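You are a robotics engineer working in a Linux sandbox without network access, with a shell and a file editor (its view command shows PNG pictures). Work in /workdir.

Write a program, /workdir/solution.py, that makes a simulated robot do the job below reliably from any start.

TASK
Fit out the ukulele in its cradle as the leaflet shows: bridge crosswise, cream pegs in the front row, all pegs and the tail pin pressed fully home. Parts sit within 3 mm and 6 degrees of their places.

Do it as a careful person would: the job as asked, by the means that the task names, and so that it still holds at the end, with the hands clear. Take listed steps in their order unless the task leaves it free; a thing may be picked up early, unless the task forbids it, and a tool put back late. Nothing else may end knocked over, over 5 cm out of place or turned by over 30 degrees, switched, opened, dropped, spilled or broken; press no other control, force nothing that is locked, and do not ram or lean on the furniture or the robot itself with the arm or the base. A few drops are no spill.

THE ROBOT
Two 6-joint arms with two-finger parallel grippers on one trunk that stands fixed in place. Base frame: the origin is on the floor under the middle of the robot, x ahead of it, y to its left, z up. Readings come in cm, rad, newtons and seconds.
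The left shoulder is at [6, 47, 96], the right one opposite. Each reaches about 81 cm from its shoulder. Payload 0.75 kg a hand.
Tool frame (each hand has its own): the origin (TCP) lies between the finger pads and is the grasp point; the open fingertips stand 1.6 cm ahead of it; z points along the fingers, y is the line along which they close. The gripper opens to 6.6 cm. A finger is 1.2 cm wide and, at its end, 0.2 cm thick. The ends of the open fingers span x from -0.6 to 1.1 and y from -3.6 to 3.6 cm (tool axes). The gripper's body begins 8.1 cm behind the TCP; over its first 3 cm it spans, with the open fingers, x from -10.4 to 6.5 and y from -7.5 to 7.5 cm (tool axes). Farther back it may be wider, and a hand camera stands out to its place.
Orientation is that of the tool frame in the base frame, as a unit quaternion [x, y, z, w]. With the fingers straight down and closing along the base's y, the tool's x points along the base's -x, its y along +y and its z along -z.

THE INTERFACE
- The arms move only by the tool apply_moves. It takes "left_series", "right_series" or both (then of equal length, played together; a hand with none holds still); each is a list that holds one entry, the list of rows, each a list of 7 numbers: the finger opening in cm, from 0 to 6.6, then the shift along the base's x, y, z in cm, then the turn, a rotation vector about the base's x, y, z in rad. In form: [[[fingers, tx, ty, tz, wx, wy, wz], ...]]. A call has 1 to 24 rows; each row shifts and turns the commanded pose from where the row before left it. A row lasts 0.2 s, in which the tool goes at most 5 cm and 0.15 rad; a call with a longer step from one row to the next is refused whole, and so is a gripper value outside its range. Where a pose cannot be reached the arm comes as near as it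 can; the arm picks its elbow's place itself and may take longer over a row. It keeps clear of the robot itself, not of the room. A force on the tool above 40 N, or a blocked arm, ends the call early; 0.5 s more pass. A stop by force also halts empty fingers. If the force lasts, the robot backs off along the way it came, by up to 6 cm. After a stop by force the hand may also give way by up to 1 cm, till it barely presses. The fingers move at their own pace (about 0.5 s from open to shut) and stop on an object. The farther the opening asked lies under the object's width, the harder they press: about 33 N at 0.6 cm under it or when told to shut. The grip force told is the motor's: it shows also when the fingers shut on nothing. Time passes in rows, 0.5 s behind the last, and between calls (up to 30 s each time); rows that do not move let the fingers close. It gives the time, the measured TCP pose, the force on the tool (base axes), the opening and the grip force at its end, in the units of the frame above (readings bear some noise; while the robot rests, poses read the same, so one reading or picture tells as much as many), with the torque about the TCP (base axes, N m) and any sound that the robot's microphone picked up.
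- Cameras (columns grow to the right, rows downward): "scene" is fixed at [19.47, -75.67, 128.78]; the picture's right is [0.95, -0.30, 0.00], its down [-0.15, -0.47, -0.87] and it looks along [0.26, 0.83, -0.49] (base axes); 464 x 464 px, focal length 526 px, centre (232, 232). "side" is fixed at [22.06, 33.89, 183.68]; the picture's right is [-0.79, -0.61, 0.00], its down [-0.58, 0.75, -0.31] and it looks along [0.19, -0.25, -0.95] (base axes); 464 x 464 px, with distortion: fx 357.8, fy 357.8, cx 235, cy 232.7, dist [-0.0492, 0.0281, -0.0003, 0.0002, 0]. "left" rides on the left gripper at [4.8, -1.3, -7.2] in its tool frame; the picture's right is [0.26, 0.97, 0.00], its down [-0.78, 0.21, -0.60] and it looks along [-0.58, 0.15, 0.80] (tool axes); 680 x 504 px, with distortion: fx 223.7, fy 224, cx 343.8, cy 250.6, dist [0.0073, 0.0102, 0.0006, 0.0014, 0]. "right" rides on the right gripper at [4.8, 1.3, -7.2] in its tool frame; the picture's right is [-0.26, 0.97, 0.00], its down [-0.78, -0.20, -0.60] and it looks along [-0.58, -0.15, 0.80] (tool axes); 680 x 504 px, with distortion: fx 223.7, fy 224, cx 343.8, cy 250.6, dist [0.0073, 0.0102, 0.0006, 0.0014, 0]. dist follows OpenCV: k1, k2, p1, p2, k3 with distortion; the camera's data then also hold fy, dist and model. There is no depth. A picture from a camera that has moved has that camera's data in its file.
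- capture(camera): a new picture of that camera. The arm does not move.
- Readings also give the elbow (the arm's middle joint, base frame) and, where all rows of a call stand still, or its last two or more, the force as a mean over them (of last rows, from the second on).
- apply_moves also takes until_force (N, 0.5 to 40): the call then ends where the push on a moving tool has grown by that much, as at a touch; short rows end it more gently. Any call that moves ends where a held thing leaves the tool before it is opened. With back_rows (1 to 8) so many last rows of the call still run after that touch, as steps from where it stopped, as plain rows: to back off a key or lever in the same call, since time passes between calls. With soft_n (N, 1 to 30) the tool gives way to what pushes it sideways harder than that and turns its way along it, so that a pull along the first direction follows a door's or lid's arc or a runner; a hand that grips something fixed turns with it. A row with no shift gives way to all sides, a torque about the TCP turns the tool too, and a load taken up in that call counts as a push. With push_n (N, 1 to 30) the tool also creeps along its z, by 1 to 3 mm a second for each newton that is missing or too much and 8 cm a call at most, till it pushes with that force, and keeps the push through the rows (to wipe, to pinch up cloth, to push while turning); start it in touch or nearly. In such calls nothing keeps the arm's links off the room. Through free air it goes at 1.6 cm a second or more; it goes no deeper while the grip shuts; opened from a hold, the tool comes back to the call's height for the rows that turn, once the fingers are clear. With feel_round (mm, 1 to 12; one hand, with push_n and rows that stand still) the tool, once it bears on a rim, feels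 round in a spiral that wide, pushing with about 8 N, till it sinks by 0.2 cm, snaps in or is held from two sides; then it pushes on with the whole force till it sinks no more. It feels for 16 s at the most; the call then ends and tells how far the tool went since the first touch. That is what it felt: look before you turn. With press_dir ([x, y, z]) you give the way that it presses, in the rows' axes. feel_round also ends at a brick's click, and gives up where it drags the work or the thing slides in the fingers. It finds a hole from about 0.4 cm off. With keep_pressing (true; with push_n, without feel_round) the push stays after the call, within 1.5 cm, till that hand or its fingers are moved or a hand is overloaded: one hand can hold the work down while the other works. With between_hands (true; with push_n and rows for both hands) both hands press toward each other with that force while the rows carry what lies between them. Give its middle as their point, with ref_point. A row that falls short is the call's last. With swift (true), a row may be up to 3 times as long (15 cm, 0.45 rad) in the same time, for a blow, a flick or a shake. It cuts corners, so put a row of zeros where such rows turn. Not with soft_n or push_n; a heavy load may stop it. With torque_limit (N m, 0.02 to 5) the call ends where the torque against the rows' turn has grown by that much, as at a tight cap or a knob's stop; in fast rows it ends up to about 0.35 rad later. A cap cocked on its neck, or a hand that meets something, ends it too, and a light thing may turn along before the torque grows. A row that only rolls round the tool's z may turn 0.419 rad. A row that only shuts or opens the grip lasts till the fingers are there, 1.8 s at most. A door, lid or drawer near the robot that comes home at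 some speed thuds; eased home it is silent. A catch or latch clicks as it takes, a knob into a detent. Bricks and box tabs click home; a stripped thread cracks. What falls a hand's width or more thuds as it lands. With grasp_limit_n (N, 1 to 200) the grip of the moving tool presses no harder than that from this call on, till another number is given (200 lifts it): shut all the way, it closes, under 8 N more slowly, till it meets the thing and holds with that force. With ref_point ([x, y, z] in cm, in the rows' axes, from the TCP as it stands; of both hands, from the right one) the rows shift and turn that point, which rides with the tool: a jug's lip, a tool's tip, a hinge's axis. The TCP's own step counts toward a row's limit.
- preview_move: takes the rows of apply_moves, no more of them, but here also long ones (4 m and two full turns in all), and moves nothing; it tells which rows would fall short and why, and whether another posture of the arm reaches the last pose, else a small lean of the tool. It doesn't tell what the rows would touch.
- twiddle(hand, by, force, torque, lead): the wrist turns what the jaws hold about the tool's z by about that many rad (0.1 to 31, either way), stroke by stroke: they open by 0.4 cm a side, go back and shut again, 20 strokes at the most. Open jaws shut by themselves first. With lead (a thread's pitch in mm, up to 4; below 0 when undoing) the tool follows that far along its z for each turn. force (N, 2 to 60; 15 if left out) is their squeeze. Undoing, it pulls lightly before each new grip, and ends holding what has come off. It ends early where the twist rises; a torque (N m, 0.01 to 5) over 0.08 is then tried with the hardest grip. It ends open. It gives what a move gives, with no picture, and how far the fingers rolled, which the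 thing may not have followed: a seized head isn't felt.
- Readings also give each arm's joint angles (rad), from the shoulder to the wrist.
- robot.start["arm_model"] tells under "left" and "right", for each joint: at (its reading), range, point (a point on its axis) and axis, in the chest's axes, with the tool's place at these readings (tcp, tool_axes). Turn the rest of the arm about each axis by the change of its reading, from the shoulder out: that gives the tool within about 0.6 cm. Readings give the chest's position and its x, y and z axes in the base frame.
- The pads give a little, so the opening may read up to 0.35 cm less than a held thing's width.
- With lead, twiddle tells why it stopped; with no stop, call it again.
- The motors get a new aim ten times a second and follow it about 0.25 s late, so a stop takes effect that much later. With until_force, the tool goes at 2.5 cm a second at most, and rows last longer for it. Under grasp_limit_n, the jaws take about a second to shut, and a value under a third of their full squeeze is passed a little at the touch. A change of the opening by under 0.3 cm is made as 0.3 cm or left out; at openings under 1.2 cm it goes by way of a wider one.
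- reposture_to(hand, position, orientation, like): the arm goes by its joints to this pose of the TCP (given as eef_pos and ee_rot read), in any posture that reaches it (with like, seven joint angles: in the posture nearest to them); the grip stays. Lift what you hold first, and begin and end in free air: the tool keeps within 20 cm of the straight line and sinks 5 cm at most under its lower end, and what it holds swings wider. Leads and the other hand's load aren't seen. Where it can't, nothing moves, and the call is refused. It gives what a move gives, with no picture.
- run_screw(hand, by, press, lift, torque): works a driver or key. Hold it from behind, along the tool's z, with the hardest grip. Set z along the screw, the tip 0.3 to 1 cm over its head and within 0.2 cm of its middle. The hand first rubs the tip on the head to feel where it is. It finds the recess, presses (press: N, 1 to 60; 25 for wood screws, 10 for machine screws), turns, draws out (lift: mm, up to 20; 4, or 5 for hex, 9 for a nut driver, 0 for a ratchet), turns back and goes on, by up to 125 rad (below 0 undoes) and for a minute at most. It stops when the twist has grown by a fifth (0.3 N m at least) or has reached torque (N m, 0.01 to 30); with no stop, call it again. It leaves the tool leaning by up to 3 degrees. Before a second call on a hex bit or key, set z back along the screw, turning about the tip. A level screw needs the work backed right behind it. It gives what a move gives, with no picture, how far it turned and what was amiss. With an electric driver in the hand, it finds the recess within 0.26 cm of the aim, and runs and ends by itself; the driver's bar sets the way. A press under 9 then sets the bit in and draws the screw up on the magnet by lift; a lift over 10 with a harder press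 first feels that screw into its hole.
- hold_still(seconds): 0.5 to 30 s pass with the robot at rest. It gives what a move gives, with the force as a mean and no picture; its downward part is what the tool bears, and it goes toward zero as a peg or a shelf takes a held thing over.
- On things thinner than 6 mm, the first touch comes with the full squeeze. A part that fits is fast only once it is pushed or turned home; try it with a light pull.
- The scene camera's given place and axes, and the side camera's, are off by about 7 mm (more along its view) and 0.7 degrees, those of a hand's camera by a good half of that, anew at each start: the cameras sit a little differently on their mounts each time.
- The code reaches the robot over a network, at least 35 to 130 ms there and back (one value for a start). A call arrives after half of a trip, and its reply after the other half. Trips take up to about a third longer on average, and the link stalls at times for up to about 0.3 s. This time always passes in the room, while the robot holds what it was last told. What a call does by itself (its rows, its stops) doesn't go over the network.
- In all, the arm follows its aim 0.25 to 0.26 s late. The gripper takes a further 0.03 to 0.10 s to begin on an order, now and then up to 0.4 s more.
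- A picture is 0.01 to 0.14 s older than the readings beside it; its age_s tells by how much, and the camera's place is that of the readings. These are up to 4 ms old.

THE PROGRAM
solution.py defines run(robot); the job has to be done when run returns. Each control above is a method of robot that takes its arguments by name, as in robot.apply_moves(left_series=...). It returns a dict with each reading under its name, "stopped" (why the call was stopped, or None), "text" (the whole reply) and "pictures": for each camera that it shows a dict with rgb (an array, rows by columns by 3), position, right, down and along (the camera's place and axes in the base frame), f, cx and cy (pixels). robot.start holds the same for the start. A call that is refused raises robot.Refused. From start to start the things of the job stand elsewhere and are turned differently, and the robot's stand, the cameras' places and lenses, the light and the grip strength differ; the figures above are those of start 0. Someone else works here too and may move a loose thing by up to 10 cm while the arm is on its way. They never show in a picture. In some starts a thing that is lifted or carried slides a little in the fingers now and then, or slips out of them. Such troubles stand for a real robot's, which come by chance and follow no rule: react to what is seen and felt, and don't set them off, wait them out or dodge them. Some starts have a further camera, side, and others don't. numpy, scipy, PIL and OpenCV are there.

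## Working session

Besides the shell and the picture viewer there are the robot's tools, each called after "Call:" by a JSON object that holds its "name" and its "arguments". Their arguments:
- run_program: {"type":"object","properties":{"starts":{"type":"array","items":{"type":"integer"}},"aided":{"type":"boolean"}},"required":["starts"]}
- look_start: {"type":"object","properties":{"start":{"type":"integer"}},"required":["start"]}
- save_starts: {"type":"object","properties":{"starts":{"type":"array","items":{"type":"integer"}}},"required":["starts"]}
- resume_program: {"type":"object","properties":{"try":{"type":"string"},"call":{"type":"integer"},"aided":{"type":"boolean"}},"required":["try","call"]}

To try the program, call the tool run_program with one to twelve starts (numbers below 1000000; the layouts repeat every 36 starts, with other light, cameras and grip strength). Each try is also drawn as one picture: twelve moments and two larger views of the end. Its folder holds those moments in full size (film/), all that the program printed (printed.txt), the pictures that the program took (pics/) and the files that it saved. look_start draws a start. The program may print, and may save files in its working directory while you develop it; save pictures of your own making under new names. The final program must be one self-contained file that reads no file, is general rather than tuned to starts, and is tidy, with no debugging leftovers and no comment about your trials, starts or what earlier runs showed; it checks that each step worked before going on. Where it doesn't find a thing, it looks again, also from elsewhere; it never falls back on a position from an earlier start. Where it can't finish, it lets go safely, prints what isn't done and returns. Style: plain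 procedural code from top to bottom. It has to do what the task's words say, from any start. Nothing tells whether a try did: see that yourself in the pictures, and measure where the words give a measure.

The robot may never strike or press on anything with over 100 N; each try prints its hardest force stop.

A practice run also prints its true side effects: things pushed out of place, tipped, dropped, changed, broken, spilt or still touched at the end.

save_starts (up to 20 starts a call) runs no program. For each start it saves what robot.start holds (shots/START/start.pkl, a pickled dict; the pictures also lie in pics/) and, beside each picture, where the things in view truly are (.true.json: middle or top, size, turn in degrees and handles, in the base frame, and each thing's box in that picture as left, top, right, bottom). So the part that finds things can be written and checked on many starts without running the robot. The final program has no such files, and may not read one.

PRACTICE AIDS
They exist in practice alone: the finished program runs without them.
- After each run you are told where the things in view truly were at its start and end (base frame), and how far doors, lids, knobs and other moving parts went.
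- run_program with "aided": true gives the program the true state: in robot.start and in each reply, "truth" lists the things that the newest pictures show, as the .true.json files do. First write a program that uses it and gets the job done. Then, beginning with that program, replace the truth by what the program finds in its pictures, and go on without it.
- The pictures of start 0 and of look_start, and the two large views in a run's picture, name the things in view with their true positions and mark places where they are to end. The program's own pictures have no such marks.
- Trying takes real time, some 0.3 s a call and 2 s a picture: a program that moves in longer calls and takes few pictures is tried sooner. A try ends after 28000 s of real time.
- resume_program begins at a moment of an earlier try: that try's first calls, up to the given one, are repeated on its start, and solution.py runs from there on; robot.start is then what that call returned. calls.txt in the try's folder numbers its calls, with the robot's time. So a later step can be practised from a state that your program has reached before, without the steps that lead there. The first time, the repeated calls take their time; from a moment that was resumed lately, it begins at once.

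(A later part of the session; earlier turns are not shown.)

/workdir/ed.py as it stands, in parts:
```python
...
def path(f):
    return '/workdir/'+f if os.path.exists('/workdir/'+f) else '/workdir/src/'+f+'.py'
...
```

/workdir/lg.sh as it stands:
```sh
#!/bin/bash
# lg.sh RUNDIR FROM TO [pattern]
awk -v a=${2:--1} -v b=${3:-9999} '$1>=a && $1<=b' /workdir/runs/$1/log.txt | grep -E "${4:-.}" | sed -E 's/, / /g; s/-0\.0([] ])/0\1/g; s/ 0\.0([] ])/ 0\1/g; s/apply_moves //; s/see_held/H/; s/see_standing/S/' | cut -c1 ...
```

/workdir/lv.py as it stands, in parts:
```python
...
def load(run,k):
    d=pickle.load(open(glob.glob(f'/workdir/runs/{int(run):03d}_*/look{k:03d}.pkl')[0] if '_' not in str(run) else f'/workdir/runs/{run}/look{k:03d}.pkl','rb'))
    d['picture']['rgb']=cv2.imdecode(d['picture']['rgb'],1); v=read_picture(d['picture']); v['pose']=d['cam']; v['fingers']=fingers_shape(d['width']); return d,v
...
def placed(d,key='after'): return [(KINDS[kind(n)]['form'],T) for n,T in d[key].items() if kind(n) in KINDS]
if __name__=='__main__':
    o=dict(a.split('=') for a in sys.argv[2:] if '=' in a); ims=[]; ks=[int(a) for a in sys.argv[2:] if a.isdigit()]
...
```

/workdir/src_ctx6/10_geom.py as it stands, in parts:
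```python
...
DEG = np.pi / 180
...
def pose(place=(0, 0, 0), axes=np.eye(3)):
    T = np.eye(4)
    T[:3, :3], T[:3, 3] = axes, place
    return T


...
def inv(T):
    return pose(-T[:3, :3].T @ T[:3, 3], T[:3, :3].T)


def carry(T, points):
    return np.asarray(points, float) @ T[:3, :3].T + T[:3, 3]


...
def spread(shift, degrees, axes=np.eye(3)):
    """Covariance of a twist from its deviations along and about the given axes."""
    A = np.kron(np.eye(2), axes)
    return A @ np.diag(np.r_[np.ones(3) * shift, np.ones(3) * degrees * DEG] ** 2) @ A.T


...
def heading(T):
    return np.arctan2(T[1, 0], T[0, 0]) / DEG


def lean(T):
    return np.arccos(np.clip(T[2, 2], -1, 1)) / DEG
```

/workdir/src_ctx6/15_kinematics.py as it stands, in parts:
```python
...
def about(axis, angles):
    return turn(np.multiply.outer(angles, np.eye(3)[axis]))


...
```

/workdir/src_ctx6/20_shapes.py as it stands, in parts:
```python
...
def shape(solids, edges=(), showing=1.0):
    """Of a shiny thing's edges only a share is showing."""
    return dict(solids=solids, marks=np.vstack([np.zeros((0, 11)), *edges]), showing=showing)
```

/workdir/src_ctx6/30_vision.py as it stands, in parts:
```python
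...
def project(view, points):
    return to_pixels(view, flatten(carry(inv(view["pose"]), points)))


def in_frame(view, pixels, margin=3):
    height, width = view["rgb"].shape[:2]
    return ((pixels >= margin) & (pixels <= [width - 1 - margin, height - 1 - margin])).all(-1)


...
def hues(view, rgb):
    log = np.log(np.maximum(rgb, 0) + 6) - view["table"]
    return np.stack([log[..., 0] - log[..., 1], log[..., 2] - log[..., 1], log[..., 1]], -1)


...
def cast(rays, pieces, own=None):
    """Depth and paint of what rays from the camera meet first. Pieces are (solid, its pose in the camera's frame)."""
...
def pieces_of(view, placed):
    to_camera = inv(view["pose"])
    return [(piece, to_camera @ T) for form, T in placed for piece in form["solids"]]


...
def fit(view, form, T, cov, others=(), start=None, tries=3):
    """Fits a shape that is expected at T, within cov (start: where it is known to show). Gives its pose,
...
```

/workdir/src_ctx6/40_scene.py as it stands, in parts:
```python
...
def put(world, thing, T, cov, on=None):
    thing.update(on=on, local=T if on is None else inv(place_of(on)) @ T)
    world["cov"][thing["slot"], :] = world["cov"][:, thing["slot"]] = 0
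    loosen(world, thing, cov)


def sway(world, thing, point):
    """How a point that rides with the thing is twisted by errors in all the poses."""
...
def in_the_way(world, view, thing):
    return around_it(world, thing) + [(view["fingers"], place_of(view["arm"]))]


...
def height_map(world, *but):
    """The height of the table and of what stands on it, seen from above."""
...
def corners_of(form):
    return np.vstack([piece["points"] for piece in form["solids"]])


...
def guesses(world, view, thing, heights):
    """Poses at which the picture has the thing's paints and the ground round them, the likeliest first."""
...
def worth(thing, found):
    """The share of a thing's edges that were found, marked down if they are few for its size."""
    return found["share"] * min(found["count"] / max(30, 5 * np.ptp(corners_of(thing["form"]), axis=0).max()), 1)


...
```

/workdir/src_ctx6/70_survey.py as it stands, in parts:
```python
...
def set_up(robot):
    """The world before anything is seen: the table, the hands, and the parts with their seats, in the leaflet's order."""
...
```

View /workdir/v/a.png

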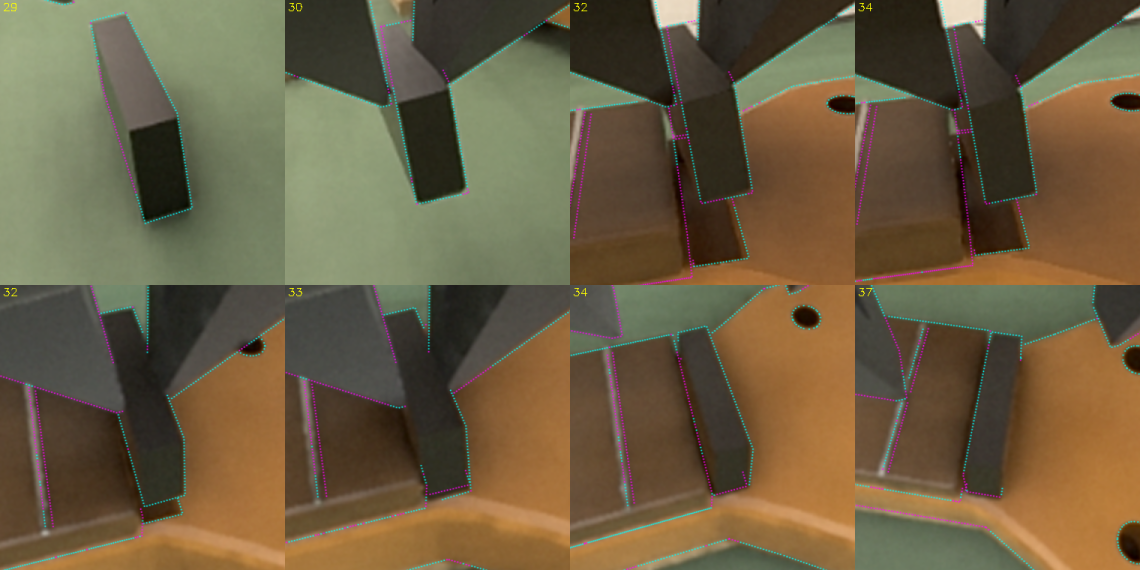

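```bash
cd /workdir && W=140 ./lg.sh 019_start1 15 42 | grep -v "sink" | head -42; W=140 ./lg.sh 019_start1 150 181 | grep -v sink; echo; W=140 ./lg.sh 019_start11 61 160 | grep -v "sink" | head -40
```

```text
15 S True [48.85 10.13 74.06] fre 0.81/199 fre 0.23/141 fre 0.83/206
15 pick fretboard False left cost 8.8 w 4.2 tilt 39.31 False
16 S True [48.84 10.13 74.05] uku 0.80/188 fre 0.71/222 fre 0.71/222
17 S True [48.83 10.14 74.05] fre 0.05/46 fre 0.07/47 fre 0.69/151
18 H -3.62 +14.54 h -1.63 -1.60 r +0.5 +0.3 -4.7 F [15 14 -10] w 4.1 [-5.64 0.01 7.03] uku 0.15/51 fre 0.55/105 fre 0.70/79
18 pick fretboard True right cost 11.38 w 4.2 tilt 39.26 False
19 H -3.46 +3.14 h +1.86 +2.04 r -6.1 -8.1 +0.4 F [-18 -9 3] w 4.1 [-5.64 0.01 7.03] fre 0.43/133 fre 0.41/88 fre 0.42/93
20 H -0.00 +0.14 h +1.83 +1.93 r -7.1 -7.3 -0.1 F [-27 -13 3] w 4.1 [-5.64 0.01 7.03] fre 0.45/111 fre 0.37/81 fre 0.39/91
21 H +0.29 +0.34 h -3.00 +0.34 r -17.6 +2.5 +1.7 F [-20 -11 4] w 4.1 [-4.51 0.41 8.77] fre 0.44/124 fre 0.33/74 fre 0.59/60
22 H +0.20 +0.08 h +0.91 +1.03 r -6.0 -7.6 +1.1 F [4 2 4] w 4.1 [-4.6 0.55 8.7] uku 0.69/331 fre 0.68/67 fre 0.77/85
22 line_up 5 +0.20 +0.08 h +0.91 +1.03 r -6.0 -7.6 +1.1
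23 H +0.07 +0.11 h +0.08 +0.31 r -2.9 -4.7 -1.1 F [1 0 6] w 4.1 [-4.59 0.53 8.71] uku 0.72/285 fre 0.68/66 fre 0.72/71
24 H +0.17 -0.02 h +0.67 +0.68 r -6.6 -7.3 -0.1 F [-20 -9 6] w 4.1 [-4.58 0.53 8.71] uku 0.64/275 fre 0.69/68 fre 0.70/69
24 line_up 4 +0.17 -0.02 h +0.67 +0.68 r -6.6 -7.3 -0.1
25 H +0.06 -0.01 h +0.21 +0.24 r -6.2 -7.2 +0.4 F [4 2 7] w 4.1 [-4.58 0.54 8.71] uku 0.70/292 fre 0.70/69 fre 0.72/71
26 H +0.12 -0.03 h +0.78 +0.79 r -6.5 -7.4 +0.2 F [24 10 -11] w 4.1 [-4.58 0.54 8.71] uku 0.68/307 fre 0.69/68 fre 0.74/85
26 line_up 2 +0.12 -0.03 h +0.78 +0.79 r -6.5 -7.4 +0.2
27 H +0.00 +0.06 h +0.23 +0.23 r -6.9 -7.8 +0.7 F [-20 -8 12] w 4.1 [-4.56 0.54 8.71] uku 0.75/315 fre 0.70/69 fre 0.69/68
28 H +0.26 -0.09 h +0.74 +0.75 r -6.7 -7.5 +0.0 F [0 -1 -9] w 4.1 [-4.56 0.54 8.7] uku 0.68/313 fre 0.69/68 fre 0.70/81
28 line_up 2 +0.26 -0.09 h +0.74 +0.75 r -6.7 -7.5 +0.0
29 H +0.13 +0.07 h +0.19 +0.26 r -5.5 -6.6 +0.0 F [-14 -6 11] w 4.1 [-4.55 0.54 8.71] uku 0.72/314 fre 0.69/68 fre 0.73/72
30 H +0.13 -0.04 h +0.85 +0.90 r -6.2 -7.3 -0.1 F [26 10 -11] w 4.1 [-4.55 0.53 8.71] uku 0.68/301 fre 0.67/65 fre 0.74/79
30 line_up 3 +0.13 -0.04 h +0.85 +0.90 r -6.2 -7.3 -0.1
31 H -0.00 +0.26 h +0.06 +0.18 r -7.7 -8.0 +0.8 F [-6 -1 10] w 4.1 [-4.51 0.54 8.77] uku 0.73/323 fre 0.66/64 fre 0.71/71
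32 H +0.23 -0.02 h +0.83 +0.87 r -6.5 -7.6 +0.0 F [-22 -8 6] w 4.1 [-4.5 0.53 8.78] uku 0.63/289 fre 0.73/70 fre 0.71/70
32 line_up 3 +0.23 -0.02 h +0.83 +0.87 r -6.5 -7.6 +0.0
33 H +0.12 -0.14 h +0.16 +0.23 r -5.1 -6.1 -0.7 F [-7 -2 6] w 4.1 [-4.47 0.52 8.8] uku 0.69/266 fre 0.70/65 fre 0.66/64
34 H +0.24 -0.00 h +0.86 +0.89 r -6.7 -7.7 -0.2 F [23 10 -11] w 4.1 [-4.47 0.51 8.8] uku 0.62/276 fre 0.69/65 fre 0.70/67
34 line_up 3 +0.24 -0.00 h +0.86 +0.89 r -6.7 -7.7 -0.2
35 H +0.10 +0.15 h +0.20 +0.22 r -6.4 -7.1 -0.2 F [-6 -2 7] w 4.1 [-4.46 0.51 8.8] uku 0.66/263 fre 0.64/60 fre 0.58/56
36 H +0.12 -0.07 h +0.82 +0.86 r -6.4 -7.5 -0.2 F [-22 -8 6] w 4.1 [-4.45 0.5 8.8] uku 0.63/269 fre 0.69/65 fre 0.62/63
36 line_up 3 +0.12 -0.07 h +0.82 +0.86 r -6.4 -7.5 -0.2
37 H -0.05 -0.04 h +0.23 +0.36 r -5.1 -6.5 -0.3 F [-10 -4 9] w 4.1 [-4.45 0.5 8.81] uku 0.67/257 fre 0.64/60 fre 0.59/56
38 H +0.26 +0.03 h +0.71 +0.79 r -6.3 -7.5 -0.1 F [-10 -5 4] w 4.1 [-4.44 0.5 8.82] uku 0.65/288 fre 0.67/63 fre 0.65/61
38 line_up 3 +0.26 +0.03 h +0.71 +0.79 r -6.3 -7.5 -0.1
39 H +0.19 -0.04 h +0.25 +0.40 r -5.4 -7.0 -0.4 F [-8 -3 9] w 4.1 [-4.44 0.49 8.83] uku 0.67/268 fre 0.62/58 fre 0.64/61
40 H +0.02 +0.13 h +0.70 +0.72 r -6.3 -7.1 -0.4 F [23 9 -12] w 4.1 [-4.44 0.49 8.83] uku 0.68/301 fre 0.64/60 fre 0.61/59
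40 line_up 2 +0.02 +0.13 h +0.70 +0.72 r -6.3 -7.1 -0.4
41 H -0.01 +0.17 h +0.26 +0.26 r -6.8 -7.6 +0.1 F [-5 -2 10] w 4.1 [-4.43 0.49 8.83] uku 0.67/271 fre 0.58/54 fre 0.59/55
41 enter ----- fretboard False 194
42 H -3.46 +13.39 h -2.18 -0.31 r +5.4 -6.2 -10.6 F [-11 -11 8] w 4.1 [-4.66 -0.33 7.97] uku 0.54/55 fre 0.46/43 fre 0.60/83
150 inspect nut True proud 0.13 -0.00 +0.00 h -0.57 -0.47 r -0.7 +1.5 +0.0 uku 0.91/438 nut 0.87/41
150 fit_part ===== nut True 153 calls; now 1061 t 1409.4 cpu 123.89 wall 1381.41
160 survey 25
170 survey 25
180 survey 26
180 find saddle False
180 fit_part ===== saddle False 76 calls; now 1137 t 1574.5 cpu 133.55 wall 1495.1

62 S True [39.47 -50.92 74.45] cre 0.00/0 cre 0.94/59 tai 0.80/57
63 S True [39.46 -50.92 74.45] cre 0.00/0 cre 0.70/59 tai 0.71/63
64 H -62.20 -28.40 h -0.67 -0.67 r 0 -0.1 +0.0 F [-3 1 -11] w 1.62 [0.6 0 3.85] uku 0.00/0 tai 0.82/67
64 pick tail pin True right cost 0.15 w 1.8 tilt 10.0 True
65 H -27.51 +6.10 h -2.15 -2.14 r -0.2 -0.2 0 F [0 -2 5] w 1.62 [0.58 -0.01 3.86] uku 0.79/49 tai 0.78/58 tai 0.76/58
66 H -26.97 +6.31 h -2.74 -2.74 r +0.3 -0.4 +0.0 F [-10 -17 1] w 1.62 [0.56 -0.01 3.87] uku 0.78/51 tai 0.74/54 tai 0.76/56
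67 set_down True [34.0 -2.0 74.06] [33.78 -2.22 74.15] 0.72 tai 0.19/7 tai 0.03/1 tai 0.66/51
68 S False None tai 0.15/5 tai 0.40/29 tai 0.21/10
68 pick tail pin False left cost 0.01 w 1.8 tilt 15.02 False
83 survey 25
93 survey 25
103 survey 26
103 find tail pin True [34.75 -9.08 74.65] 81.99
105 S False None uku 0.00/0 tai 0.19/4 tai 0.41/4
105 pick tail pin False right cost 3.49 w 1.8 tilt 50.0 True
120 survey 25
122 survey 6
122 survey 0
122 find tail pin True [34.42 -10.33 74.65] 82.0
124 S False None tai 0.28/16 tai 0.09/5 tai 0.31/17
124 pick tail pin False right cost 4.1 w 1.8 tilt 55.0 True
139 survey 25
149 survey 25
159 survey 26
159 find tail pin False
159 fit_part ===== tail pin False 286 calls; now 555 t 1115.2 cpu 130.84 wall 941.98
160 S True [43.15 1.6 74.05] uku 0.56/204 med 0.86/121 med 0.86/121
```

```bash
cd /workdir && python3 lv.py 019_start1 1 15 17 19 151 153 full n=3 && python3 -c "
import cv2
im=cv2.imread('v/a.png'); print(im.shape); cv2.imwrite('v/a.png',cv2.resize(im,None,fx=0.75,fy=0.75,interpolation=cv2.INTER_AREA))"
```

```text
(856, 1734, 3)
```

View /workdir/v/a.png

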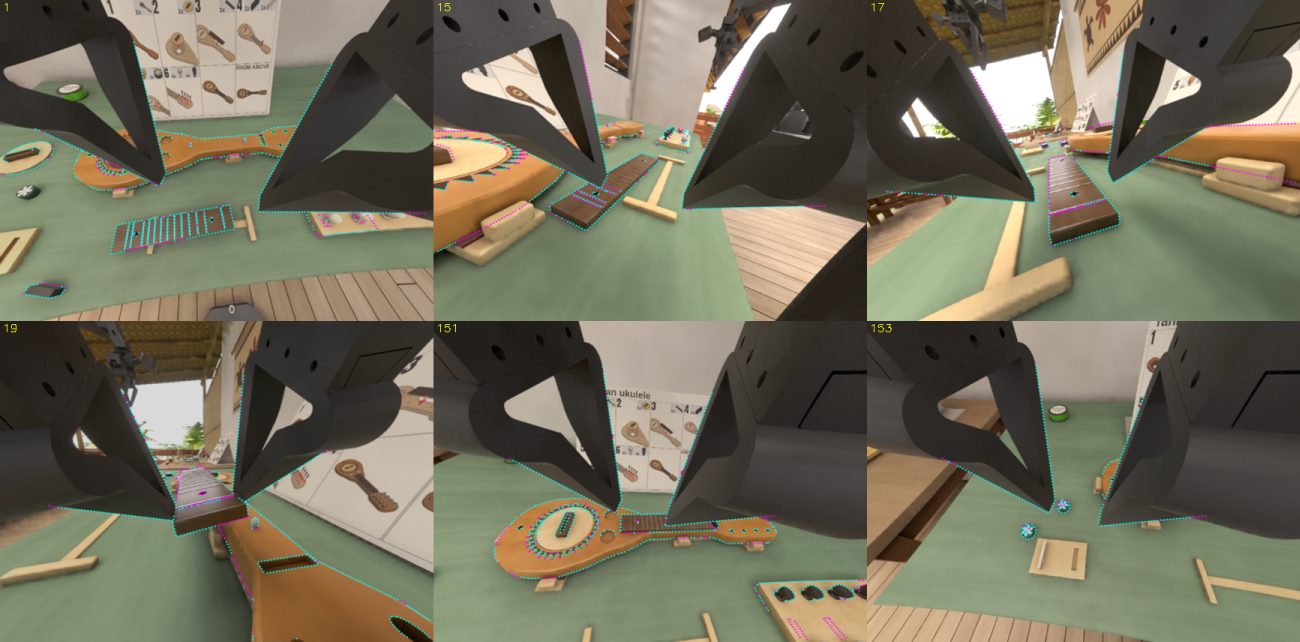

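```bash
cd /workdir && cat > hu.py <<'EOF'
import sys; sys.argv=sys.argv[:1]+sys.argv[1:]
from lv import *
import re
for d in sorted(sum((glob.glob('runs/%03d_start*'%int(r)) for r in sys.argv[1:]),[])):
    run=d[5:]; acc={}
    for k in list(range(0,12))+list(range(30,150,6)):
        try: D,v=load(run,k)
        except Exception: continue
        A=D['after']; pl=placed(D)+[(v['fingers'],A[D['hand']])]
        hue=hues(v,cv2.GaussianBlur(v['rgb'],(0,0),0.7))
        pts={}
        if 'ukulele' in A: pts['uku']=carry(A['ukulele'],[(x,y,0.02) for x in (-3.2,3.2) for y in (-11,-6.3,7.5)]+[(0,y,0.02) for y in (-12,-34,-37,-40,-43)])
        B=A.get('block'); 
        if B is None and 'ukulele' in A: u=A['ukulele'][:3,3]; B=pose([u[0]-17,u[1]+18,74]) if run.endswith('start1') else None
        if B is not None: pts['blo']=carry(B,[(x,y,1.02) for x in (-2,0,2) for y in (-1,0,1)])
        if 'rack' in A: pts['rac']=carry(A['rack'],[(0,y,1.77) for y in (-5,-2,2,5,8)])
        for n,p in pts.items():
            px=project(v,p); c=carry(inv(v['pose']),p); ok=in_frame(v,px)&(c[:,2]>3)&(np.linalg.norm(c,axis=1)<45)
            dep,_=cast(c/c[:,2:],pieces_of(v,pl)); ok&=dep>c[:,2]-0.1
            if ok.sum()>2: acc.setdefault((D['hand'][0],n),[]).append(np.median(hue[px[ok,1].round().astype(int),px[ok,0].round().astype(int)],0))
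        acc.setdefault((D['hand'][0],'tab'),[]).append(v['table']-v['table'][1])
    print(run,' | '.join('%s %s '%k+' '.join('%.2f'%x for x in np.median(acc[k],0)[:(3 if k[1]!='uku' else 2)][[0,2] if k[1]=='tab' else slice(None)]) for k in [('l','tab'),('l','uku'),('l','blo'),('r','tab'),('r','uku'),('r','rac')] if k in acc))
EOF
python3 hu.py 18 19
```

```text
018_start0 l tab -0.17 -0.31 | l uku 0.61 -0.42 | l blo 0.36 -0.11 0.42 | r tab -0.19 -0.28 | r uku 0.65 -0.54 | r rac 0.37 -0.13 0.29
018_start29 l tab -0.20 -0.26 | l uku 0.64 -0.43 | l blo 0.39 -0.14 0.35 | r tab -0.20 -0.22 | r uku 0.66 -0.49 | r rac 0.37 -0.12 0.28
018_start5 l tab -0.22 -0.25 | l uku 0.61 -0.37 | l blo 0.38 -0.12 0.29 | r tab -0.25 -0.21 | r uku 0.65 -0.45 | r rac 0.38 -0.12 0.36
018_start8 l tab -0.15 -0.29 | l uku 0.62 -0.41 | l blo 0.37 -0.15 0.29 | r tab -0.17 -0.27 | r uku 0.65 -0.47 | r rac 0.36 -0.14 0.36
019_start1 l tab -0.12 -0.28 | l uku 0.60 -0.45 | l blo 0.33 -0.09 0.26 | r tab -0.14 -0.28 | r uku 0.59 -0.33 | r rac 0.36 -0.12 0.36
019_start10 l tab -0.14 -0.31 | l uku 0.61 -0.36 | l blo 0.38 -0.13 0.32 | r tab -0.16 -0.28 | r uku 0.65 -0.50 | r rac 0.36 -0.13 0.33
019_start11 l tab -0.12 -0.30 | l uku 0.60 -0.37 | l blo 0.31 -0.12 0.29 | r tab -0.17 -0.28 | r uku 0.64 -0.50 | r rac 0.36 -0.14 0.32
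019_start2 l tab -0.11 -0.29 | l uku 0.62 -0.38 | l blo 0.37 -0.12 0.37 | r tab -0.12 -0.32 | r uku 0.64 -0.46 | r rac 0.37 -0.14 0.33
019_start4 l tab -0.20 -0.28 | l uku 0.59 -0.34 | l blo 0.36 -0.11 0.27 | r tab -0.19 -0.27 | r uku 0.62 -0.45 | r rac 0.36 -0.10 0.30
019_start6 l tab -0.14 -0.25 | l uku 0.60 -0.42 | l blo 0.28 -0.11 0.29 | r tab -0.15 -0.25 | r uku 0.63 -0.48 | r rac 0.34 -0.10 0.39
019_start7 l tab -0.20 -0.25 | l uku 0.63 -0.43 | l blo 0.37 -0.12 0.30 | r tab -0.18 -0.21 | r uku 0.63 -0.46 | r rac 0.37 -0.13 0.26
019_start9 l tab -0.17 -0.25 | l uku 0.62 -0.40 | l blo 0.38 -0.14 0.27 | r tab -0.17 -0.26 | r uku 0.63 -0.43 | r rac 0.36 -0.12 0.29
```

```bash
cd /workdir && cat eng.py | head -30 && cat > ws.py <<'EOF'
"""rebuilds a world from a saved look"""
from lv import *
class R: pass
def world_at(run,k,key='after',drop=()):
    D,v=load(run,k); r=R(); r.start=pickle.load(open('/workdir/shots/0/start.pkl','rb')); w=set_up(r); A=D[key]
    arm=w['things'][D['hand']]; table=w['things']['table']; table['local']=D['after']['table']; w['cov'][table['slot'],table['slot']]=spread([0,0,0.05],0)
    arm['mount']=inv(D['after'][D['hand']])@D['cam']; arm['width']=D['width']
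    put(w,arm,D['after'][D['hand']],spread(0.15,0.4) if np.abs(D['after'].get('ukulele',np.eye(4))-D['before'].get('ukulele',np.eye(4))).max()>0 else spread(0.4,1.2))
    for n,T in A.items():
        t=w['things'][n]
        if 'form' in t and n not in drop: put(w,t,T,spread(0.05,0.3),table)
    v.update(arm=arm,placed=True); return w,v,D
def explain(w,v,name):
    t=w['things'][name]; t['local']=None; H=height_map(w,t); table=w['things']['table']; slant=t.get('slant',np.array([0.02,0.2,0.2])); rough=0.4+np.ptp(corners_of(t['form']))/40
    for T in guesses(w,v,t,H):
        cam=sway(w,table,T[:3,3])-sway(w,v['arm'],T[:3,3]); cov=spread([rough,rough,slant[0]],[*slant[1:],10],about(2,heading(T)*DEG))+cam@w['cov']@cam.T
        f=fit(v,t['form'],T,cov,in_the_way(w,v,t),tries=1); print('  guess',T[:3,3].round(1),round(heading(T)),round(lean(T)),'->',f['pose'][:3,3].round(1),round(heading(f['pose'])),'%.2f/%d worth %.2f'%(f['share'],f['count'],worth(t,f)))
if __name__=='__main__':
    for k in sys.argv[3:]:
        w,v,D=world_at(sys.argv[1],int(k)); print(k); explain(w,v,sys.argv[2])
EOF
python3 ws.py 019_start1 block 2 153 154 155; python3 - <<'EOF'
import sys; sys.path.insert(0,'/workdir')
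from ws import *
w,v,D=world_at('019_start1',153)
hue=hues(v,cv2.GaussianBlur(v['rgb'],(0,0),0.7))
for p in [(44,40.5,75),(42,40.5,75),(46,40.5,75),(44,36,75),(44,45,75),(50,36,74)]:
    px=project(v,np.array(p)).round().astype(int); print(p,px,hue[px[1],px[0]].round(2))
EOF
```

```text
import sys,glob,time; sys.path.insert(0,'/workdir')
for _f in sorted(glob.glob('/workdir/src/[0-7]*.py')): exec(compile(open(_f).read(),_f,'exec'))
from dv import *
np.set_printoptions(precision=3,suppress=True,linewidth=170)
def vw(p):
    v=read_picture(p); R,t=camof(p); u,_,w=np.linalg.svd(R); v['pose']=pose(t,u@w); return v
def draw(v,placed,others=(),sc=2,reach=2,im=None,gamma=1):
    if im is None: im=cv2.resize((255*(v["rgb"]/255)**gamma).clip(0,255).astype(np.uint8),None,fx=sc,fy=sc,interpolation=cv2.INTER_CUBIC)
    s=edge_samples(v,placed,others,step=max(1.2,5/sc))
    if len(s['pixels']):
        o,q=find_edges(v,s,reach)
        for p,oo,qq in zip(s['pixels'],o,q):
            c=(0,255,255) if qq>0.25 and abs(oo)<1 else (255,0,255)
            cv2.circle(im,tuple(int(x) for x in np.round(((p+0.5)*sc-0.5)*16)),10,c,-1,cv2.LINE_AA,4)
    return im
def cropat(v,im,P,r,sc,size=400):
    c=(project(v,np.array(P,float))*sc).astype(int); R=int(r*sc); c=np.clip(c,0,[im.shape[1],im.shape[0]])
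    im=np.pad(im,((R,R),(R,R),(0,0))); return cv2.resize(im[c[1]:c[1]+2*R,c[0]:c[0]+2*R][::-1,::-1],(size,size),interpolation=cv2.INTER_AREA)
def ortho2(v,xr,yr,z,s,T=np.eye(4)):
    ys=np.arange(yr[1],yr[0],-1/s); xs=np.arange(xr[1],xr[0],-1/s)
    Y,X=np.meshgrid(ys,xs); P=carry(T,np.stack([X,Y,0*X+z],-1)); uv=project(v,P).astype(np.float32)
    uv[carry(inv(v['pose']),P)[...,2]<0.5]=-9
    return cv2.remap(v['rgb'],uv,None,cv2.INTER_CUBIC).clip(0,255).astype(np.uint8)
from scipy.spatial import cKDTree
def ba(build,P,free,items,reaches=(4,3,2,2),psig=0.5,say=True,eps=0.02):
    """items: list of dict(view, T, cov, others, [tie]); build(P)->shape (or build(P,item)). Refines P and each T."""
    P=dict(P); P0=dict(P); n=len(free)
    for it in items: it.setdefault('T0',it['T'].copy())
    for reach in reaches:
        H=np.eye(n)/psig**2; g=np.array([(P0[k]-P[k])/psig**2 for k in free]); keep=[]; res=[]
2
  guess [44.6 41.  73.9] 10 0 -> [44.4 41.2 73.9] 0 0.94/151 worth 0.94
  guess [64.6 50.2 74.5] -70 0 -> [64.6 50.3 74.5] -74 0.20/9 worth 0.04
  guess [65.  48.6 74.5] -50 0 -> [65.  49.  74.6] -48 0.20/9 worth 0.04
  guess [65.4 48.2 74.5] 70 0 -> [65.6 48.4 74.6] 72 0.25/12 worth 0.06
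  guess [65.  48.6 74.5] 10 0 -> [65.3 49.1 74.6] 9 0.23/10 worth 0.05
  guess [65.8 47.4 74.5] -70 0 -> [65.4 47.6 74.5] -74 0.20/11 worth 0.04
153
  guess [44.2 41.  74. ] 10 0 -> [44.2 41.4 73.8] 0 0.93/151 worth 0.93
  guess [44.2 41.4 74. ] -50 0 -> [44.2 41.4 73.8] 0 0.93/150 worth 0.93
  guess [45.  39.4 74. ] -90 0 -> [46.2 39.4 74. ] -90 0.35/44 worth 0.31
  guess [44.6 43.4 74. ] 70 0 -> [44.6 43.3 74. ] 90 0.19/34 worth 0.13
  guess [44.6 40.2 74. ] 70 0 -> [46.2 39.4 74. ] 90 0.35/43 worth 0.30
  guess [42.6 40.2 74. ] 70 0 -> [42.1 39.4 74. ] 90 0.29/42 worth 0.24
154
  guess [59.8 33.8 74. ] -90 0 -> [61.  32.7 74. ] -90 0.22/15 worth 0.07
155
  guess [43.4 41.  74. ] -10 0 -> [44.1 41.3 74. ] 1 0.73/80 worth 0.73
  guess [43.4 39.4 74. ] -10 0 -> [44.1 39.8 74. ] 1 0.58/43 worth 0.50
  guess [44.6 40.2 74. ] -30 0 -> [44.1 41.3 73.9] 1 0.58/67 worth 0.58
  guess [45. 41. 74.] 50 0 -> [45.7 39.8 73.9] 29 0.17/10 worth 0.03
  guess [44.6 41.8 74. ] -30 0 -> [44.2 41.3 73.8] 1 0.60/68 worth 0.60
  guess [45. 39. 74.] 50 0 -> [45.7 39.5 74. ] 24 0.23/14 worth 0.07
(44, 40.5, 75) [371 130] [ 0.32 -0.1   0.27]
(42, 40.5, 75) [374 110] [ 0.27 -0.06  0.34]
(46, 40.5, 75) [368 149] [ 0.31 -0.1   0.26]
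(44, 36, 75) [333 126] [ 0.03  0.01 -0.27]
(44, 45, 75) [408 134] [0.22 0.07 0.35]
(50, 36, 74) [330 175] [-0.02 -0.01 -0.04]
```

```bash
cd /workdir && python3 - <<'EOF'
import sys; sys.path.insert(0,'/workdir')
from ws import *
for k in (2,3,151,152,153):
    D,v=load('019_start1',k)
    print(k,[ (f[0][:3],round(f[3]['share'],2),f[3]['count']) for f in D['fits']][:22], 'block' in D['before'], 'block' in D['after'], D['after'].get('block',np.eye(4))[:3,3].round(1))
EOF
```

```text
2 [('uku', np.float64(0.85), 133), ('rac', np.float64(0.1), 8), ('rac', np.float64(0.23), 10), ('rac', np.float64(0.12), 11), ('rac', np.float64(0.12), 13), ('rac', np.float64(0.08), 8), ('rac', np.float64(0.05), 4), ('blo', 0.0, 0), ('blo', 0.0, 0), ('sou', np.float64(0.77), 58), ('sou', np.float64(0.77), 58), ('fre', np.float64(0.91), 669), ('fre', np.float64(0.91), 669), ('nut', np.float64(0.87), 39), ('nut', np.float64(0.87), 39), ('med', np.float64(0.79), 42), ('med', np.float64(0.88), 56), ('med', np.float64(0.88), 56), ('med', np.float64(0.88), 56), ('med', np.float64(0.79), 42), ('med', np.float64(0.2), 11), ('med', np.float64(0.21), 12)] True True [ 43.1 -18.   73.9]
3 [('fin', np.float64(0.93), 340), ('uku', np.float64(0.86), 335), ('rac', np.float64(1.0), 141), ('rac', np.float64(1.0), 142), ('rac', np.float64(0.62), 64), ('rac', np.float64(0.09), 15), ('rac', np.float64(0.13), 10), ('rac', np.float64(1.0), 142), ('rac', np.float64(1.0), 142), ('tai', 0.0, 0), ('bla', np.float64(0.79), 22), ('bla', np.float64(0.85), 28), ('bla', np.float64(0.88), 32), ('bla', np.float64(0.89), 41), ('cre', 0.0, 0), ('cre', 0.0, 0), ('cre', 0.0, 0), ('cre', 0.0, 0), ('tai', np.float64(0.0), 0), ('bla', 0.0, 0), ('bla', 0.0, 0), ('bla', 0.0, 0)] True True [ 43.  -18.2  74. ]
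151 [('uku', np.float64(0.77), 457), ('blo', 0.0, 0), ('blo', 0.0, 0), ('med', 0.0, 0), ('med', 0.0, 0), ('med', 0.0, 0), ('med', 0.0, 0)] True True [ 43.3 -17.9  74. ]
152 [('uku', np.float64(0.76), 180), ('blo', 0.0, 0), ('blo', 0.0, 0), ('med', 0.0, 0), ('med', 0.0, 0), ('med', np.float64(0.89), 71), ('med', np.float64(0.89), 71)] True True [ 43.3 -17.9  74. ]
153 [('uku', np.float64(0.99), 26), ('blo', 0.0, 0), ('blo', 0.0, 0), ('med', np.float64(0.87), 57), ('med', np.float64(0.87), 57), ('med', np.float64(0.86), 48), ('med', np.float64(0.86), 48)] True True [ 43.3 -17.9  74. ]
```

```bash
cd /workdir && cat > crops.py <<'EOF'
"""crops.py RUN x y z looks... : raw crops round a point, where it is in frame"""
from lv import *
o=dict(a.split('=') for a in sys.argv[5:] if '=' in a); P=np.array([float(a) for a in sys.argv[2:5]]); ims=[]; S=int(o.get('s',150))
ks=sum((list(range(int(a.split('-')[0]),int(a.split('-')[-1])+1)) for a in sys.argv[5:] if '=' not in a),[])
for k in ks:
    d,v=load(sys.argv[1],k); c=carry(inv(v['pose']),P); px=project(v,P)
    if c[2]<3 or not in_frame(v,px,10) or np.linalg.norm(c)>float(o.get('far',45)): continue
    if np.isfinite(cast((c/c[2])[None],pieces_of(v,[(v['fingers'],d['after'][d['hand']])]))[0][0]): continue
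    r=int(max(14,float(o.get('cm',3))*224/c[2])); x,y=px.round().astype(int)
    im=np.pad(d['picture']['rgb'],((r,r),(r,r),(0,0)))[y:y+2*r,x:x+2*r][::-1,::-1]
    im=cv2.resize(im,(S,S),interpolation=cv2.INTER_CUBIC); cv2.putText(im,'%d %d'%(k,np.linalg.norm(c)),(2,12),0,0.4,(255,255,0)); ims.append(im)
n=int(o.get('n',8)); ims=ims[:int(o.get('most',24))]; ims+=[0*ims[0]]*(-len(ims)%n)
cv2.imwrite('v/a.png',np.vstack([np.hstack(ims[i:i+n]) for i in range(0,len(ims),n)])[...,::-1])
EOF
python3 crops.py 019_start11 34.4 -10.9 75.6 68-83 103-106 122-124
```

```text
(no output)
```

View /workdir/v/a.png

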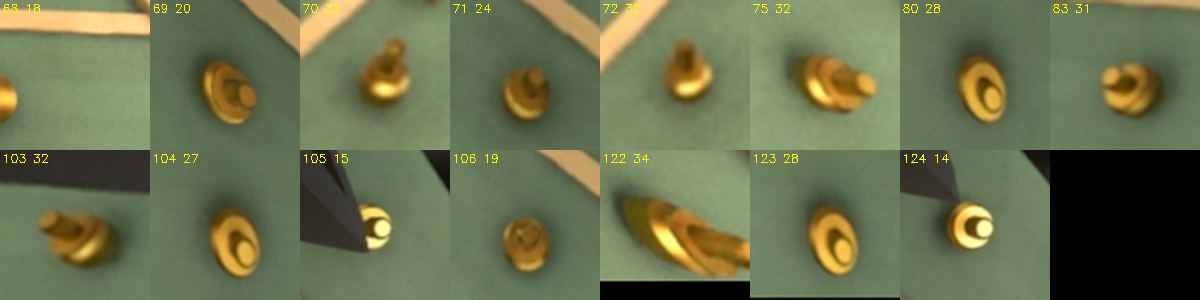

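```bash
cd /workdir && W=140 ./lg.sh 019_start11 66 68; python3 crops.py 019_start11 34 -2 75.6 66-67 s=250 n=2 cm=4; cp v/a.png v/b.png;  python3 crops.py 018_start8 37.7 -4 75.6 71-73 s=250 n=3 cm=4; python3 -c "
import cv2,numpy as np
cv2.imwrite('v/a.png',np.hstack([cv2.imread('v/b.png'),cv2.imread('v/a.png')]))"; grep -h "set_down" runs/01[89]*/log.txt | grep -i tai | cut -c1-120
```

```text
66 H -26.97 +6.31 h -2.74 -2.74 r +0.3 -0.4 +0.0 F [-10 -17 1] w 1.62 [0.56 -0.01 3.87] uku 0.78/51 tai 0.74/54 tai 0.76/56
66 sink 0.25 -27.24 +6.13 h -3.19 -3.19 r -0.1 0 +0.0 [0 -1 4]
66 sink 0.25 -27.26 +6.14 h -3.22 -3.22 r -0.1 0 +0.0 [-1 -1 4]
66 sink 0.4 -27.42 +6.15 h -3.54 -3.53 r -0.2 +0.4 +0.0 [-5 -11 2]
66 sink 0.4 -27.50 +6.12 h -3.68 -3.67 r -0.3 +0.6 +0.0 [-9 -15 4]
66 sink 0.4 -27.48 +6.11 h -3.69 -3.68 r -0.3 +0.6 +0.0 [-6 -12 7]
66 sink 0.55 -27.48 +6.13 h -3.68 -3.67 r -0.3 +0.9 0 [-9 -16 7]
67 set_down True [34.0 -2.0 74.06] [33.78 -2.22 74.15] 0.72 tai 0.19/7 tai 0.03/1 tai 0.66/51
68 S False None tai 0.15/5 tai 0.40/29 tai 0.21/10
68 pick tail pin False left cost 0.01 w 1.8 tilt 15.02 False
54 set_down True [38.0, -4.0, 74.01] [38.0, -4.09, 73.95] 1.43 uku 0.75/73 tai 0.76/62 tai 0.76/62
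54 set_down True [42.0, 0.0, 74.06] [41.99, 0.04, 74.1] 1.23 tai 0.36/28 tai 0.36/25 tai 0.68/53
50 set_down True [34.0, -2.0, 74.02] [33.99, -2.32, 73.93] 0.79 tai 0.09/8 tai 0.36/23 tai 0.58/49
72 set_down True [38.0, -4.0, 74.04] [36.72, -5.23, 74.66] 82.0 tai 0.79/29 tai 0.44/29 tai 0.69/25
187 set_down True [40.0, 2.0, 73.96] [40.01, 1.7, 74.07] 1.24 tai 0.18/7 tai 0.19/7 tai 0.65/57
59 set_down True [34.0, -2.0, 74.0] [33.86, -2.19, 74.05] 0.37 uku 0.79/104 tai 0.71/55 tai 0.71/55
67 set_down True [34.0, -2.0, 74.06] [33.78, -2.22, 74.15] 0.72 tai 0.19/7 tai 0.03/1 tai 0.66/51
87 set_down True [38.0, 0.0, 74.05] [37.91, -0.13, 73.77] 0.4 tai 0.03/1 tai 0.52/3 tai 0.68/55
59 set_down True [34.0, -2.0, 73.99] [33.9, -2.47, 74.0] 1.13 tai 0.16/7 tai 0.30/6 tai 0.67/61
49 set_down True [34.0, -2.0, 74.11] [34.04, -2.0, 74.31] 2.75 tai 0.10/4 tai 0.25/12 tai 0.58/46
61 set_down True [34.0, 2.0, 74.01] [33.9, 1.72, 73.99] 1.09 tai 0.18/9 tai 0.12/5 tai 0.61/53
51 set_down True [34.0, 2.0, 74.01] [33.81, 1.55, 73.81] 4.56 tai 0.54/13 tai 0.27/28 tai 0.60/46
```

View /workdir/v/a.png

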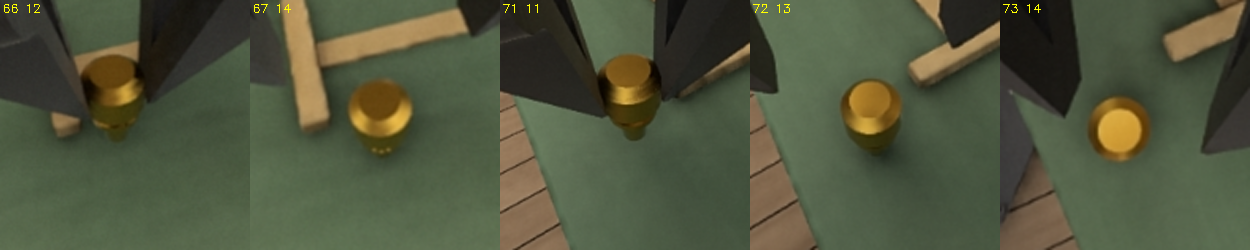

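```bash
cd /workdir && W=130 ./lg.sh 019_start6 64 110 | grep -v "sink" | head -60 | cut -c1-130; echo; W=100 ./lg.sh 019_start10 68 82 | grep -v "sink\|line_up" | head -16
```

```text
64 S True [49.32 26.59 74.13] uku 0.28/24 med 0.82/124 med 0.82/124
65 S False None uku 0.20/11 med 0.41/67 med 0.29/48
65 pick medallion 1 False left cost 3.56 w 2.8 tilt 43.83 False
66 find medallion 1 True [49.19 26.55 74.11] 0.01
67 S True [49.22 26.56 74.11] uku 0.36/31 med 0.85/132 med 0.85/132
68 S False None med 0.45/73 med 0.25/42 med 0.15/38
68 pick medallion 1 False left cost 3.5 w 2.8 tilt 43.82 False
69 find medallion 1 True [49.29 26.58 74.11] 0.01
70 S True [49.33 26.59 74.11] uku 0.38/29 med 0.85/133 med 0.85/133
71 S False None uku 0.12/6 med 0.30/53 med 0.23/44
71 pick medallion 1 False left cost 3.44 w 2.8 tilt 43.81 False
72 find medallion 1 True [49.16 26.55 74.11] 0.01
73 S True [49.2 26.56 74.11] uku 0.36/29 med 0.87/135 med 0.87/135
74 S False None med 0.42/69 med 0.24/44 med 0.15/37
74 pick medallion 1 False left cost 3.52 w 2.8 tilt 43.8 False
75 find medallion 1 True [49.17 26.53 74.11] 0.01
76 S True [49.2 26.53 74.11] uku 0.36/32 med 0.86/136 med 0.86/136
77 S False None med 0.31/55 med 0.10/25 med 0.16/29
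77 pick medallion 1 False left cost 3.48 w 2.8 tilt 43.79 False
78 find medallion 1 True [49.12 26.53 74.11] 0.01
79 S True [49.16 26.55 74.11] uku 0.26/22 med 0.86/135 med 0.86/135
80 S False None med 0.23/46 med 0.12/33 med 0.24/48
80 pick medallion 1 False left cost 3.53 w 2.8 tilt 43.78 False
81 find medallion 1 True [49.17 26.54 74.11] 0.01
82 S True [49.2 26.55 74.11] uku 0.24/22 med 0.86/136 med 0.86/136
83 S False None med 0.45/72 med 0.36/61 med 0.19/28
83 pick medallion 1 False left cost 3.5 w 2.8 tilt 43.77 False
84 find medallion 1 True [49.17 26.54 74.11] 0.01
85 S True [49.21 26.56 74.11] uku 0.38/29 med 0.83/134 med 0.83/134
86 S True [49.21 26.56 74.11] med 0.26/42 med 0.11/25 med 0.51/80
87 H -25.30 +13.90 h -1.20 -1.14 r -0.8 -1.0 +0.0 F [18 -3 -11] w 2.62 [0.94 0 2.21] uku 0.32/18 med 0.52/47 med 0.73/32
87 pick medallion 1 True left cost 3.5 w 2.8 tilt 43.76 False
88 H -0.11 -0.34 h +1.26 +1.56 r -4.6 +4.0 -0.1 F [-1 2 5] w 2.62 [0.94 0 2.21] med 0.35/22 med 0.33/22 med 0.32/19
89 H +0.20 +0.01 h +0.76 +1.02 r +0.0 +5.3 +0.0 F [-21 20 4] w 2.62 [0.94 0 2.21] med 0.32/22 med 0.36/24 med 0.34/26
89 line_up 2 +0.20 +0.01 h +0.76 +1.02 r +0.0 +5.3 +0.0
90 H +0.06 -0.08 h -0.52 -0.21 r +0.4 +6.4 +0.1 F [-24 23 8] w 2.62 [0.94 0 2.21] uku 0.78/492 med 0.47/23 med 0.45/21
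90 enter ----- medallion 1 True 10
90 push_in 3 +0.07 -0.06 h -0.53 -0.23 r +0.2 +6.1 +0.1
91 inspect medallion 1 True proud 0.16 -0.01 -0.02 h -0.47 -0.44 r +0.3 -0.7 0 uku 0.90/556 med 0.91/122
91 fit_part ===== medallion 1 True 85 calls; now 376 t 637.5 cpu 65.23 wall 589.44
92 S True [39.49 -21.74 74.11] uku 0.56/149 med 0.88/125 med 0.88/125
93 S True [39.49 -21.74 74.11] uku 0.49/62 med 0.88/122 med 0.88/122
94 H -24.44 -5.46 h -0.87 -0.83 r -0.7 -0.3 0 F [8 10 -9] w 2.62 [0.85 0.01 2.21] uku 0.55/76 med 0.87/112
94 pick medallion 2 True right cost 1.32 w 2.8 tilt 29.19 False
95 H -0.21 -0.15 h +1.24 +1.57 r +0.0 +6.6 -0.2 F [-13 -11 6] w 2.59 [0.85 0.01 2.21] uku 0.43/188 med 0.77/91 med 0.78/91
96 H +0.13 -0.18 h +1.24 +1.41 r +3.3 +0.7 +0.0 F [-22 -17 8] w 2.59 [0.78 0.02 2.2] uku 0.36/173 med 0.48/56 med 0.76/88
97 H +0.17 +0.06 h +1.17 +1.35 r +3.6 +0.1 +0.1 F [20 13 17] w 2.62 [0.69 0.04 2.19] uku 0.46/217 med 0.55/67 med 0.81/102
97 call 403 {'stopped': 'stopped in row 5 (right hand): the force on the tool passed its limit at 40 N (the readings are from afte
98 H +0.03 +0.17 h +2.45 +2.58 r +2.5 +1.0 +0.0 F [12 10 3] w 2.62 [0.7 0.04 2.17] uku 0.44/210 med 0.82/105
98 call 406 {'stopped': 'stopped in row 7 (right hand): the force on the tool passed its limit at 40 N (the readings are from afte
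99 H -1.68 +0.43 h +1.78 +2.09 r +1.0 +6.4 -0.1 F [16 14 -2] w 2.62 [0.68 0.03 2.16] uku 0.58/220 med 0.79/98 med 0.83/106
99 call 409 {'stopped': 'stopped in row 7 (right hand): the force on the tool passed its limit at 40 N (the readings are from afte
100 H -1.35 +0.01 h +3.25 +3.49 r +0.3 +4.9 -0.1 F [-23 -20 0] w 2.62 [0.68 0.03 2.15] uku 0.88/237 med 0.78/97 med 0.86/116
100 call 412 {'stopped': 'stopped in row 7 (right hand): the force on the tool passed its limit at 40 N (the readings are from aft
101 H -1.89 -0.12 h +0.76 +1.05 r +0.1 +6.1 -0.1 F [23 20 -3] w 2.62 [0.67 0.03 2.15] uku 0.91/220 med 0.79/99 med 0.83/107
101 line_up 21 -1.89 -0.12 h +0.76 +1.05 r +0.1 +6.1 -0.1
102 H -1.96 -0.10 h +1.11 +1.38 r +0.3 +5.6 -0.1 F [23 20 -3] w 2.62 [0.65 0.02 2.15] uku 0.79/264 med 0.80/101
102 enter ----- medallion 2 False 22
103 H -24.62 -5.25 h -1.67 -1.63 r -0.7 +0.4 +0.0 F [2 3 6] w 2.62 [0.65 0.02 2.15] uku 0.37/98 med 0.83/110
104 H -24.35 -5.32 h -2.80 -2.74 r -1.1 -0.3 0 F [-1 -2 5] w 2.62 [0.64 0.02 2.14] uku 0.42/93 med 0.82/107

68 S True [48.64 24.39 74.01] uku 0.49/87 med 0.86/140 med 0.86/140
69 S True [48.64 24.39 74.01] uku 0.23/20 med 0.79/116 med 0.79/116
70 H -25.21 +11.97 h -1.16 -1.13 r -0.5 +0.4 0 F [18 -5 -11] w 2.64 [0.95 0 2.02] med 0.45/61 med 0.
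70 pick medallion 1 True left cost 3.39 w 2.8 tilt 43.93 False
71 H -0.66 +0.04 h +1.33 +1.61 r -2.0 +5.4 +0.1 F [4 -3 5] w 2.64 [0.93 0 2.02] uku 0.88/665 med 0.4
72 H -0.15 -0.12 h +0.80 +1.10 r -0.1 +6.2 +0.2 F [-21 19 3] w 2.64 [0.93 0 2.02] uku 0.91/684 med 0
73 H +0.04 -0.04 h -0.06 +0.20 r +0.4 +5.3 +0.1 F [-20 19 8] w 2.64 [0.93 0 2.02] med 0.28/12 med 0.
74 H -0.23 -0.16 h +0.65 +0.94 r 0 +5.9 +0.1 F [-19 15 4] w 2.64 [0.93 0 2.02] med 0.31/34 med 0.14/
75 H +0.02 -0.02 h -0.26 +0.01 r +0.2 +5.4 +0.1 F [-2 2 8] w 2.64 [0.93 0 2.02] med 0.20/9 med 0.15/
76 H -0.01 -0.18 h +0.62 +0.91 r +0.3 +5.9 +0.1 F [-21 18 3] w 2.64 [0.93 0 2.02] med 0.16/9 med 0.1
77 H +0.07 -0.03 h -0.22 +0.04 r +0.1 +5.5 +0.1 F [-27 24 9] w 2.64 [0.93 0 2.02] med 0.16/7 med 0.0
78 H -0.01 +0.06 h +0.76 +1.04 r -0.1 +5.9 +0.1 F [-22 17 4] w 2.64 [0.93 0 2.02] med 0.14/8 med 0.1
79 H +0.14 -0.05 h -0.09 +0.18 r -0.1 +5.6 +0.1 F [-8 8 6] w 2.64 [0.93 0 2.02] med 0.17/7 med 0.05/
80 H -0.20 -0.05 h +0.73 +1.02 r +0.1 +6.0 +0.1 F [2 -2 4] w 2.64 [0.93 0 2.02] med 0.29/11 med 0.02
81 H +0.13 -0.08 h -0.08 +0.16 r +0.3 +4.7 +0.1 F [4 -2 7] w 2.64 [0.93 0 2.02] med 0.18/19 med 0.03
82 H -0.01 -0.09 h +0.80 +1.09 r -0.1 +6.0 +0.1 F [-21 17 4] w 2.64 [0.93 0 2.02] med 0.20/9 med 0.0
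```

```bash
cd /workdir && python3 lv.py 019_start6 64 65 87 89 r=60 "c=medallion 1" raw n=4 && cp v/a.png v/b.png && python3 lv.py 019_start6 95 97 99 101 r=110 "c=medallion 2" n=4 && python3 -c "
import cv2,numpy as np
a,b=cv2.imread('v/b.png'),cv2.imread('v/a.png'); im=np.vstack([a,cv2.resize(b,a.shape[1::-1])]); cv2.imwrite('v/a.png',cv2.resize(im,None,fx=0.8,fy=0.8,interpolation=cv2.INTER_AREA)); print(im.shape)"
```

```text
Traceback (most recent call last):
  File "/workdir/lv.py", line 13, in <module>
    P=d['after'][o['c'].replace('_',' ')][:3,3] if 'c' in o else carry(A,[0.6,0,3])
      ~~~~~~~~~~^^^^^^^^^^^^^^^^^^^^^^^^^
KeyError: 'medallion 1'
```

View /workdir/v/a.png

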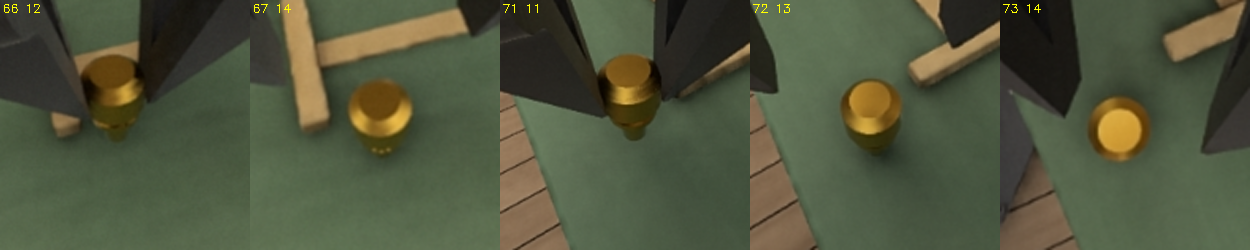

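```bash
cd /workdir && rm v/a.png; python3 lv.py 019_start6 64 65 87 89 r=80 raw n=4 && cp v/a.png v/b.png && python3 lv.py 019_start6 95 97 99 101 r=120 n=4 && python3 -c "
import cv2,numpy as np
a,b=cv2.imread('v/b.png'),cv2.imread('v/a.png'); im=np.vstack([a,cv2.resize(b,a.shape[1::-1])]); cv2.imwrite('v/a.png',cv2.resize(im,None,fx=0.8,fy=0.8,interpolation=cv2.INTER_AREA)); print(im.shape)"
```

```text
(760, 1520, 3)
```

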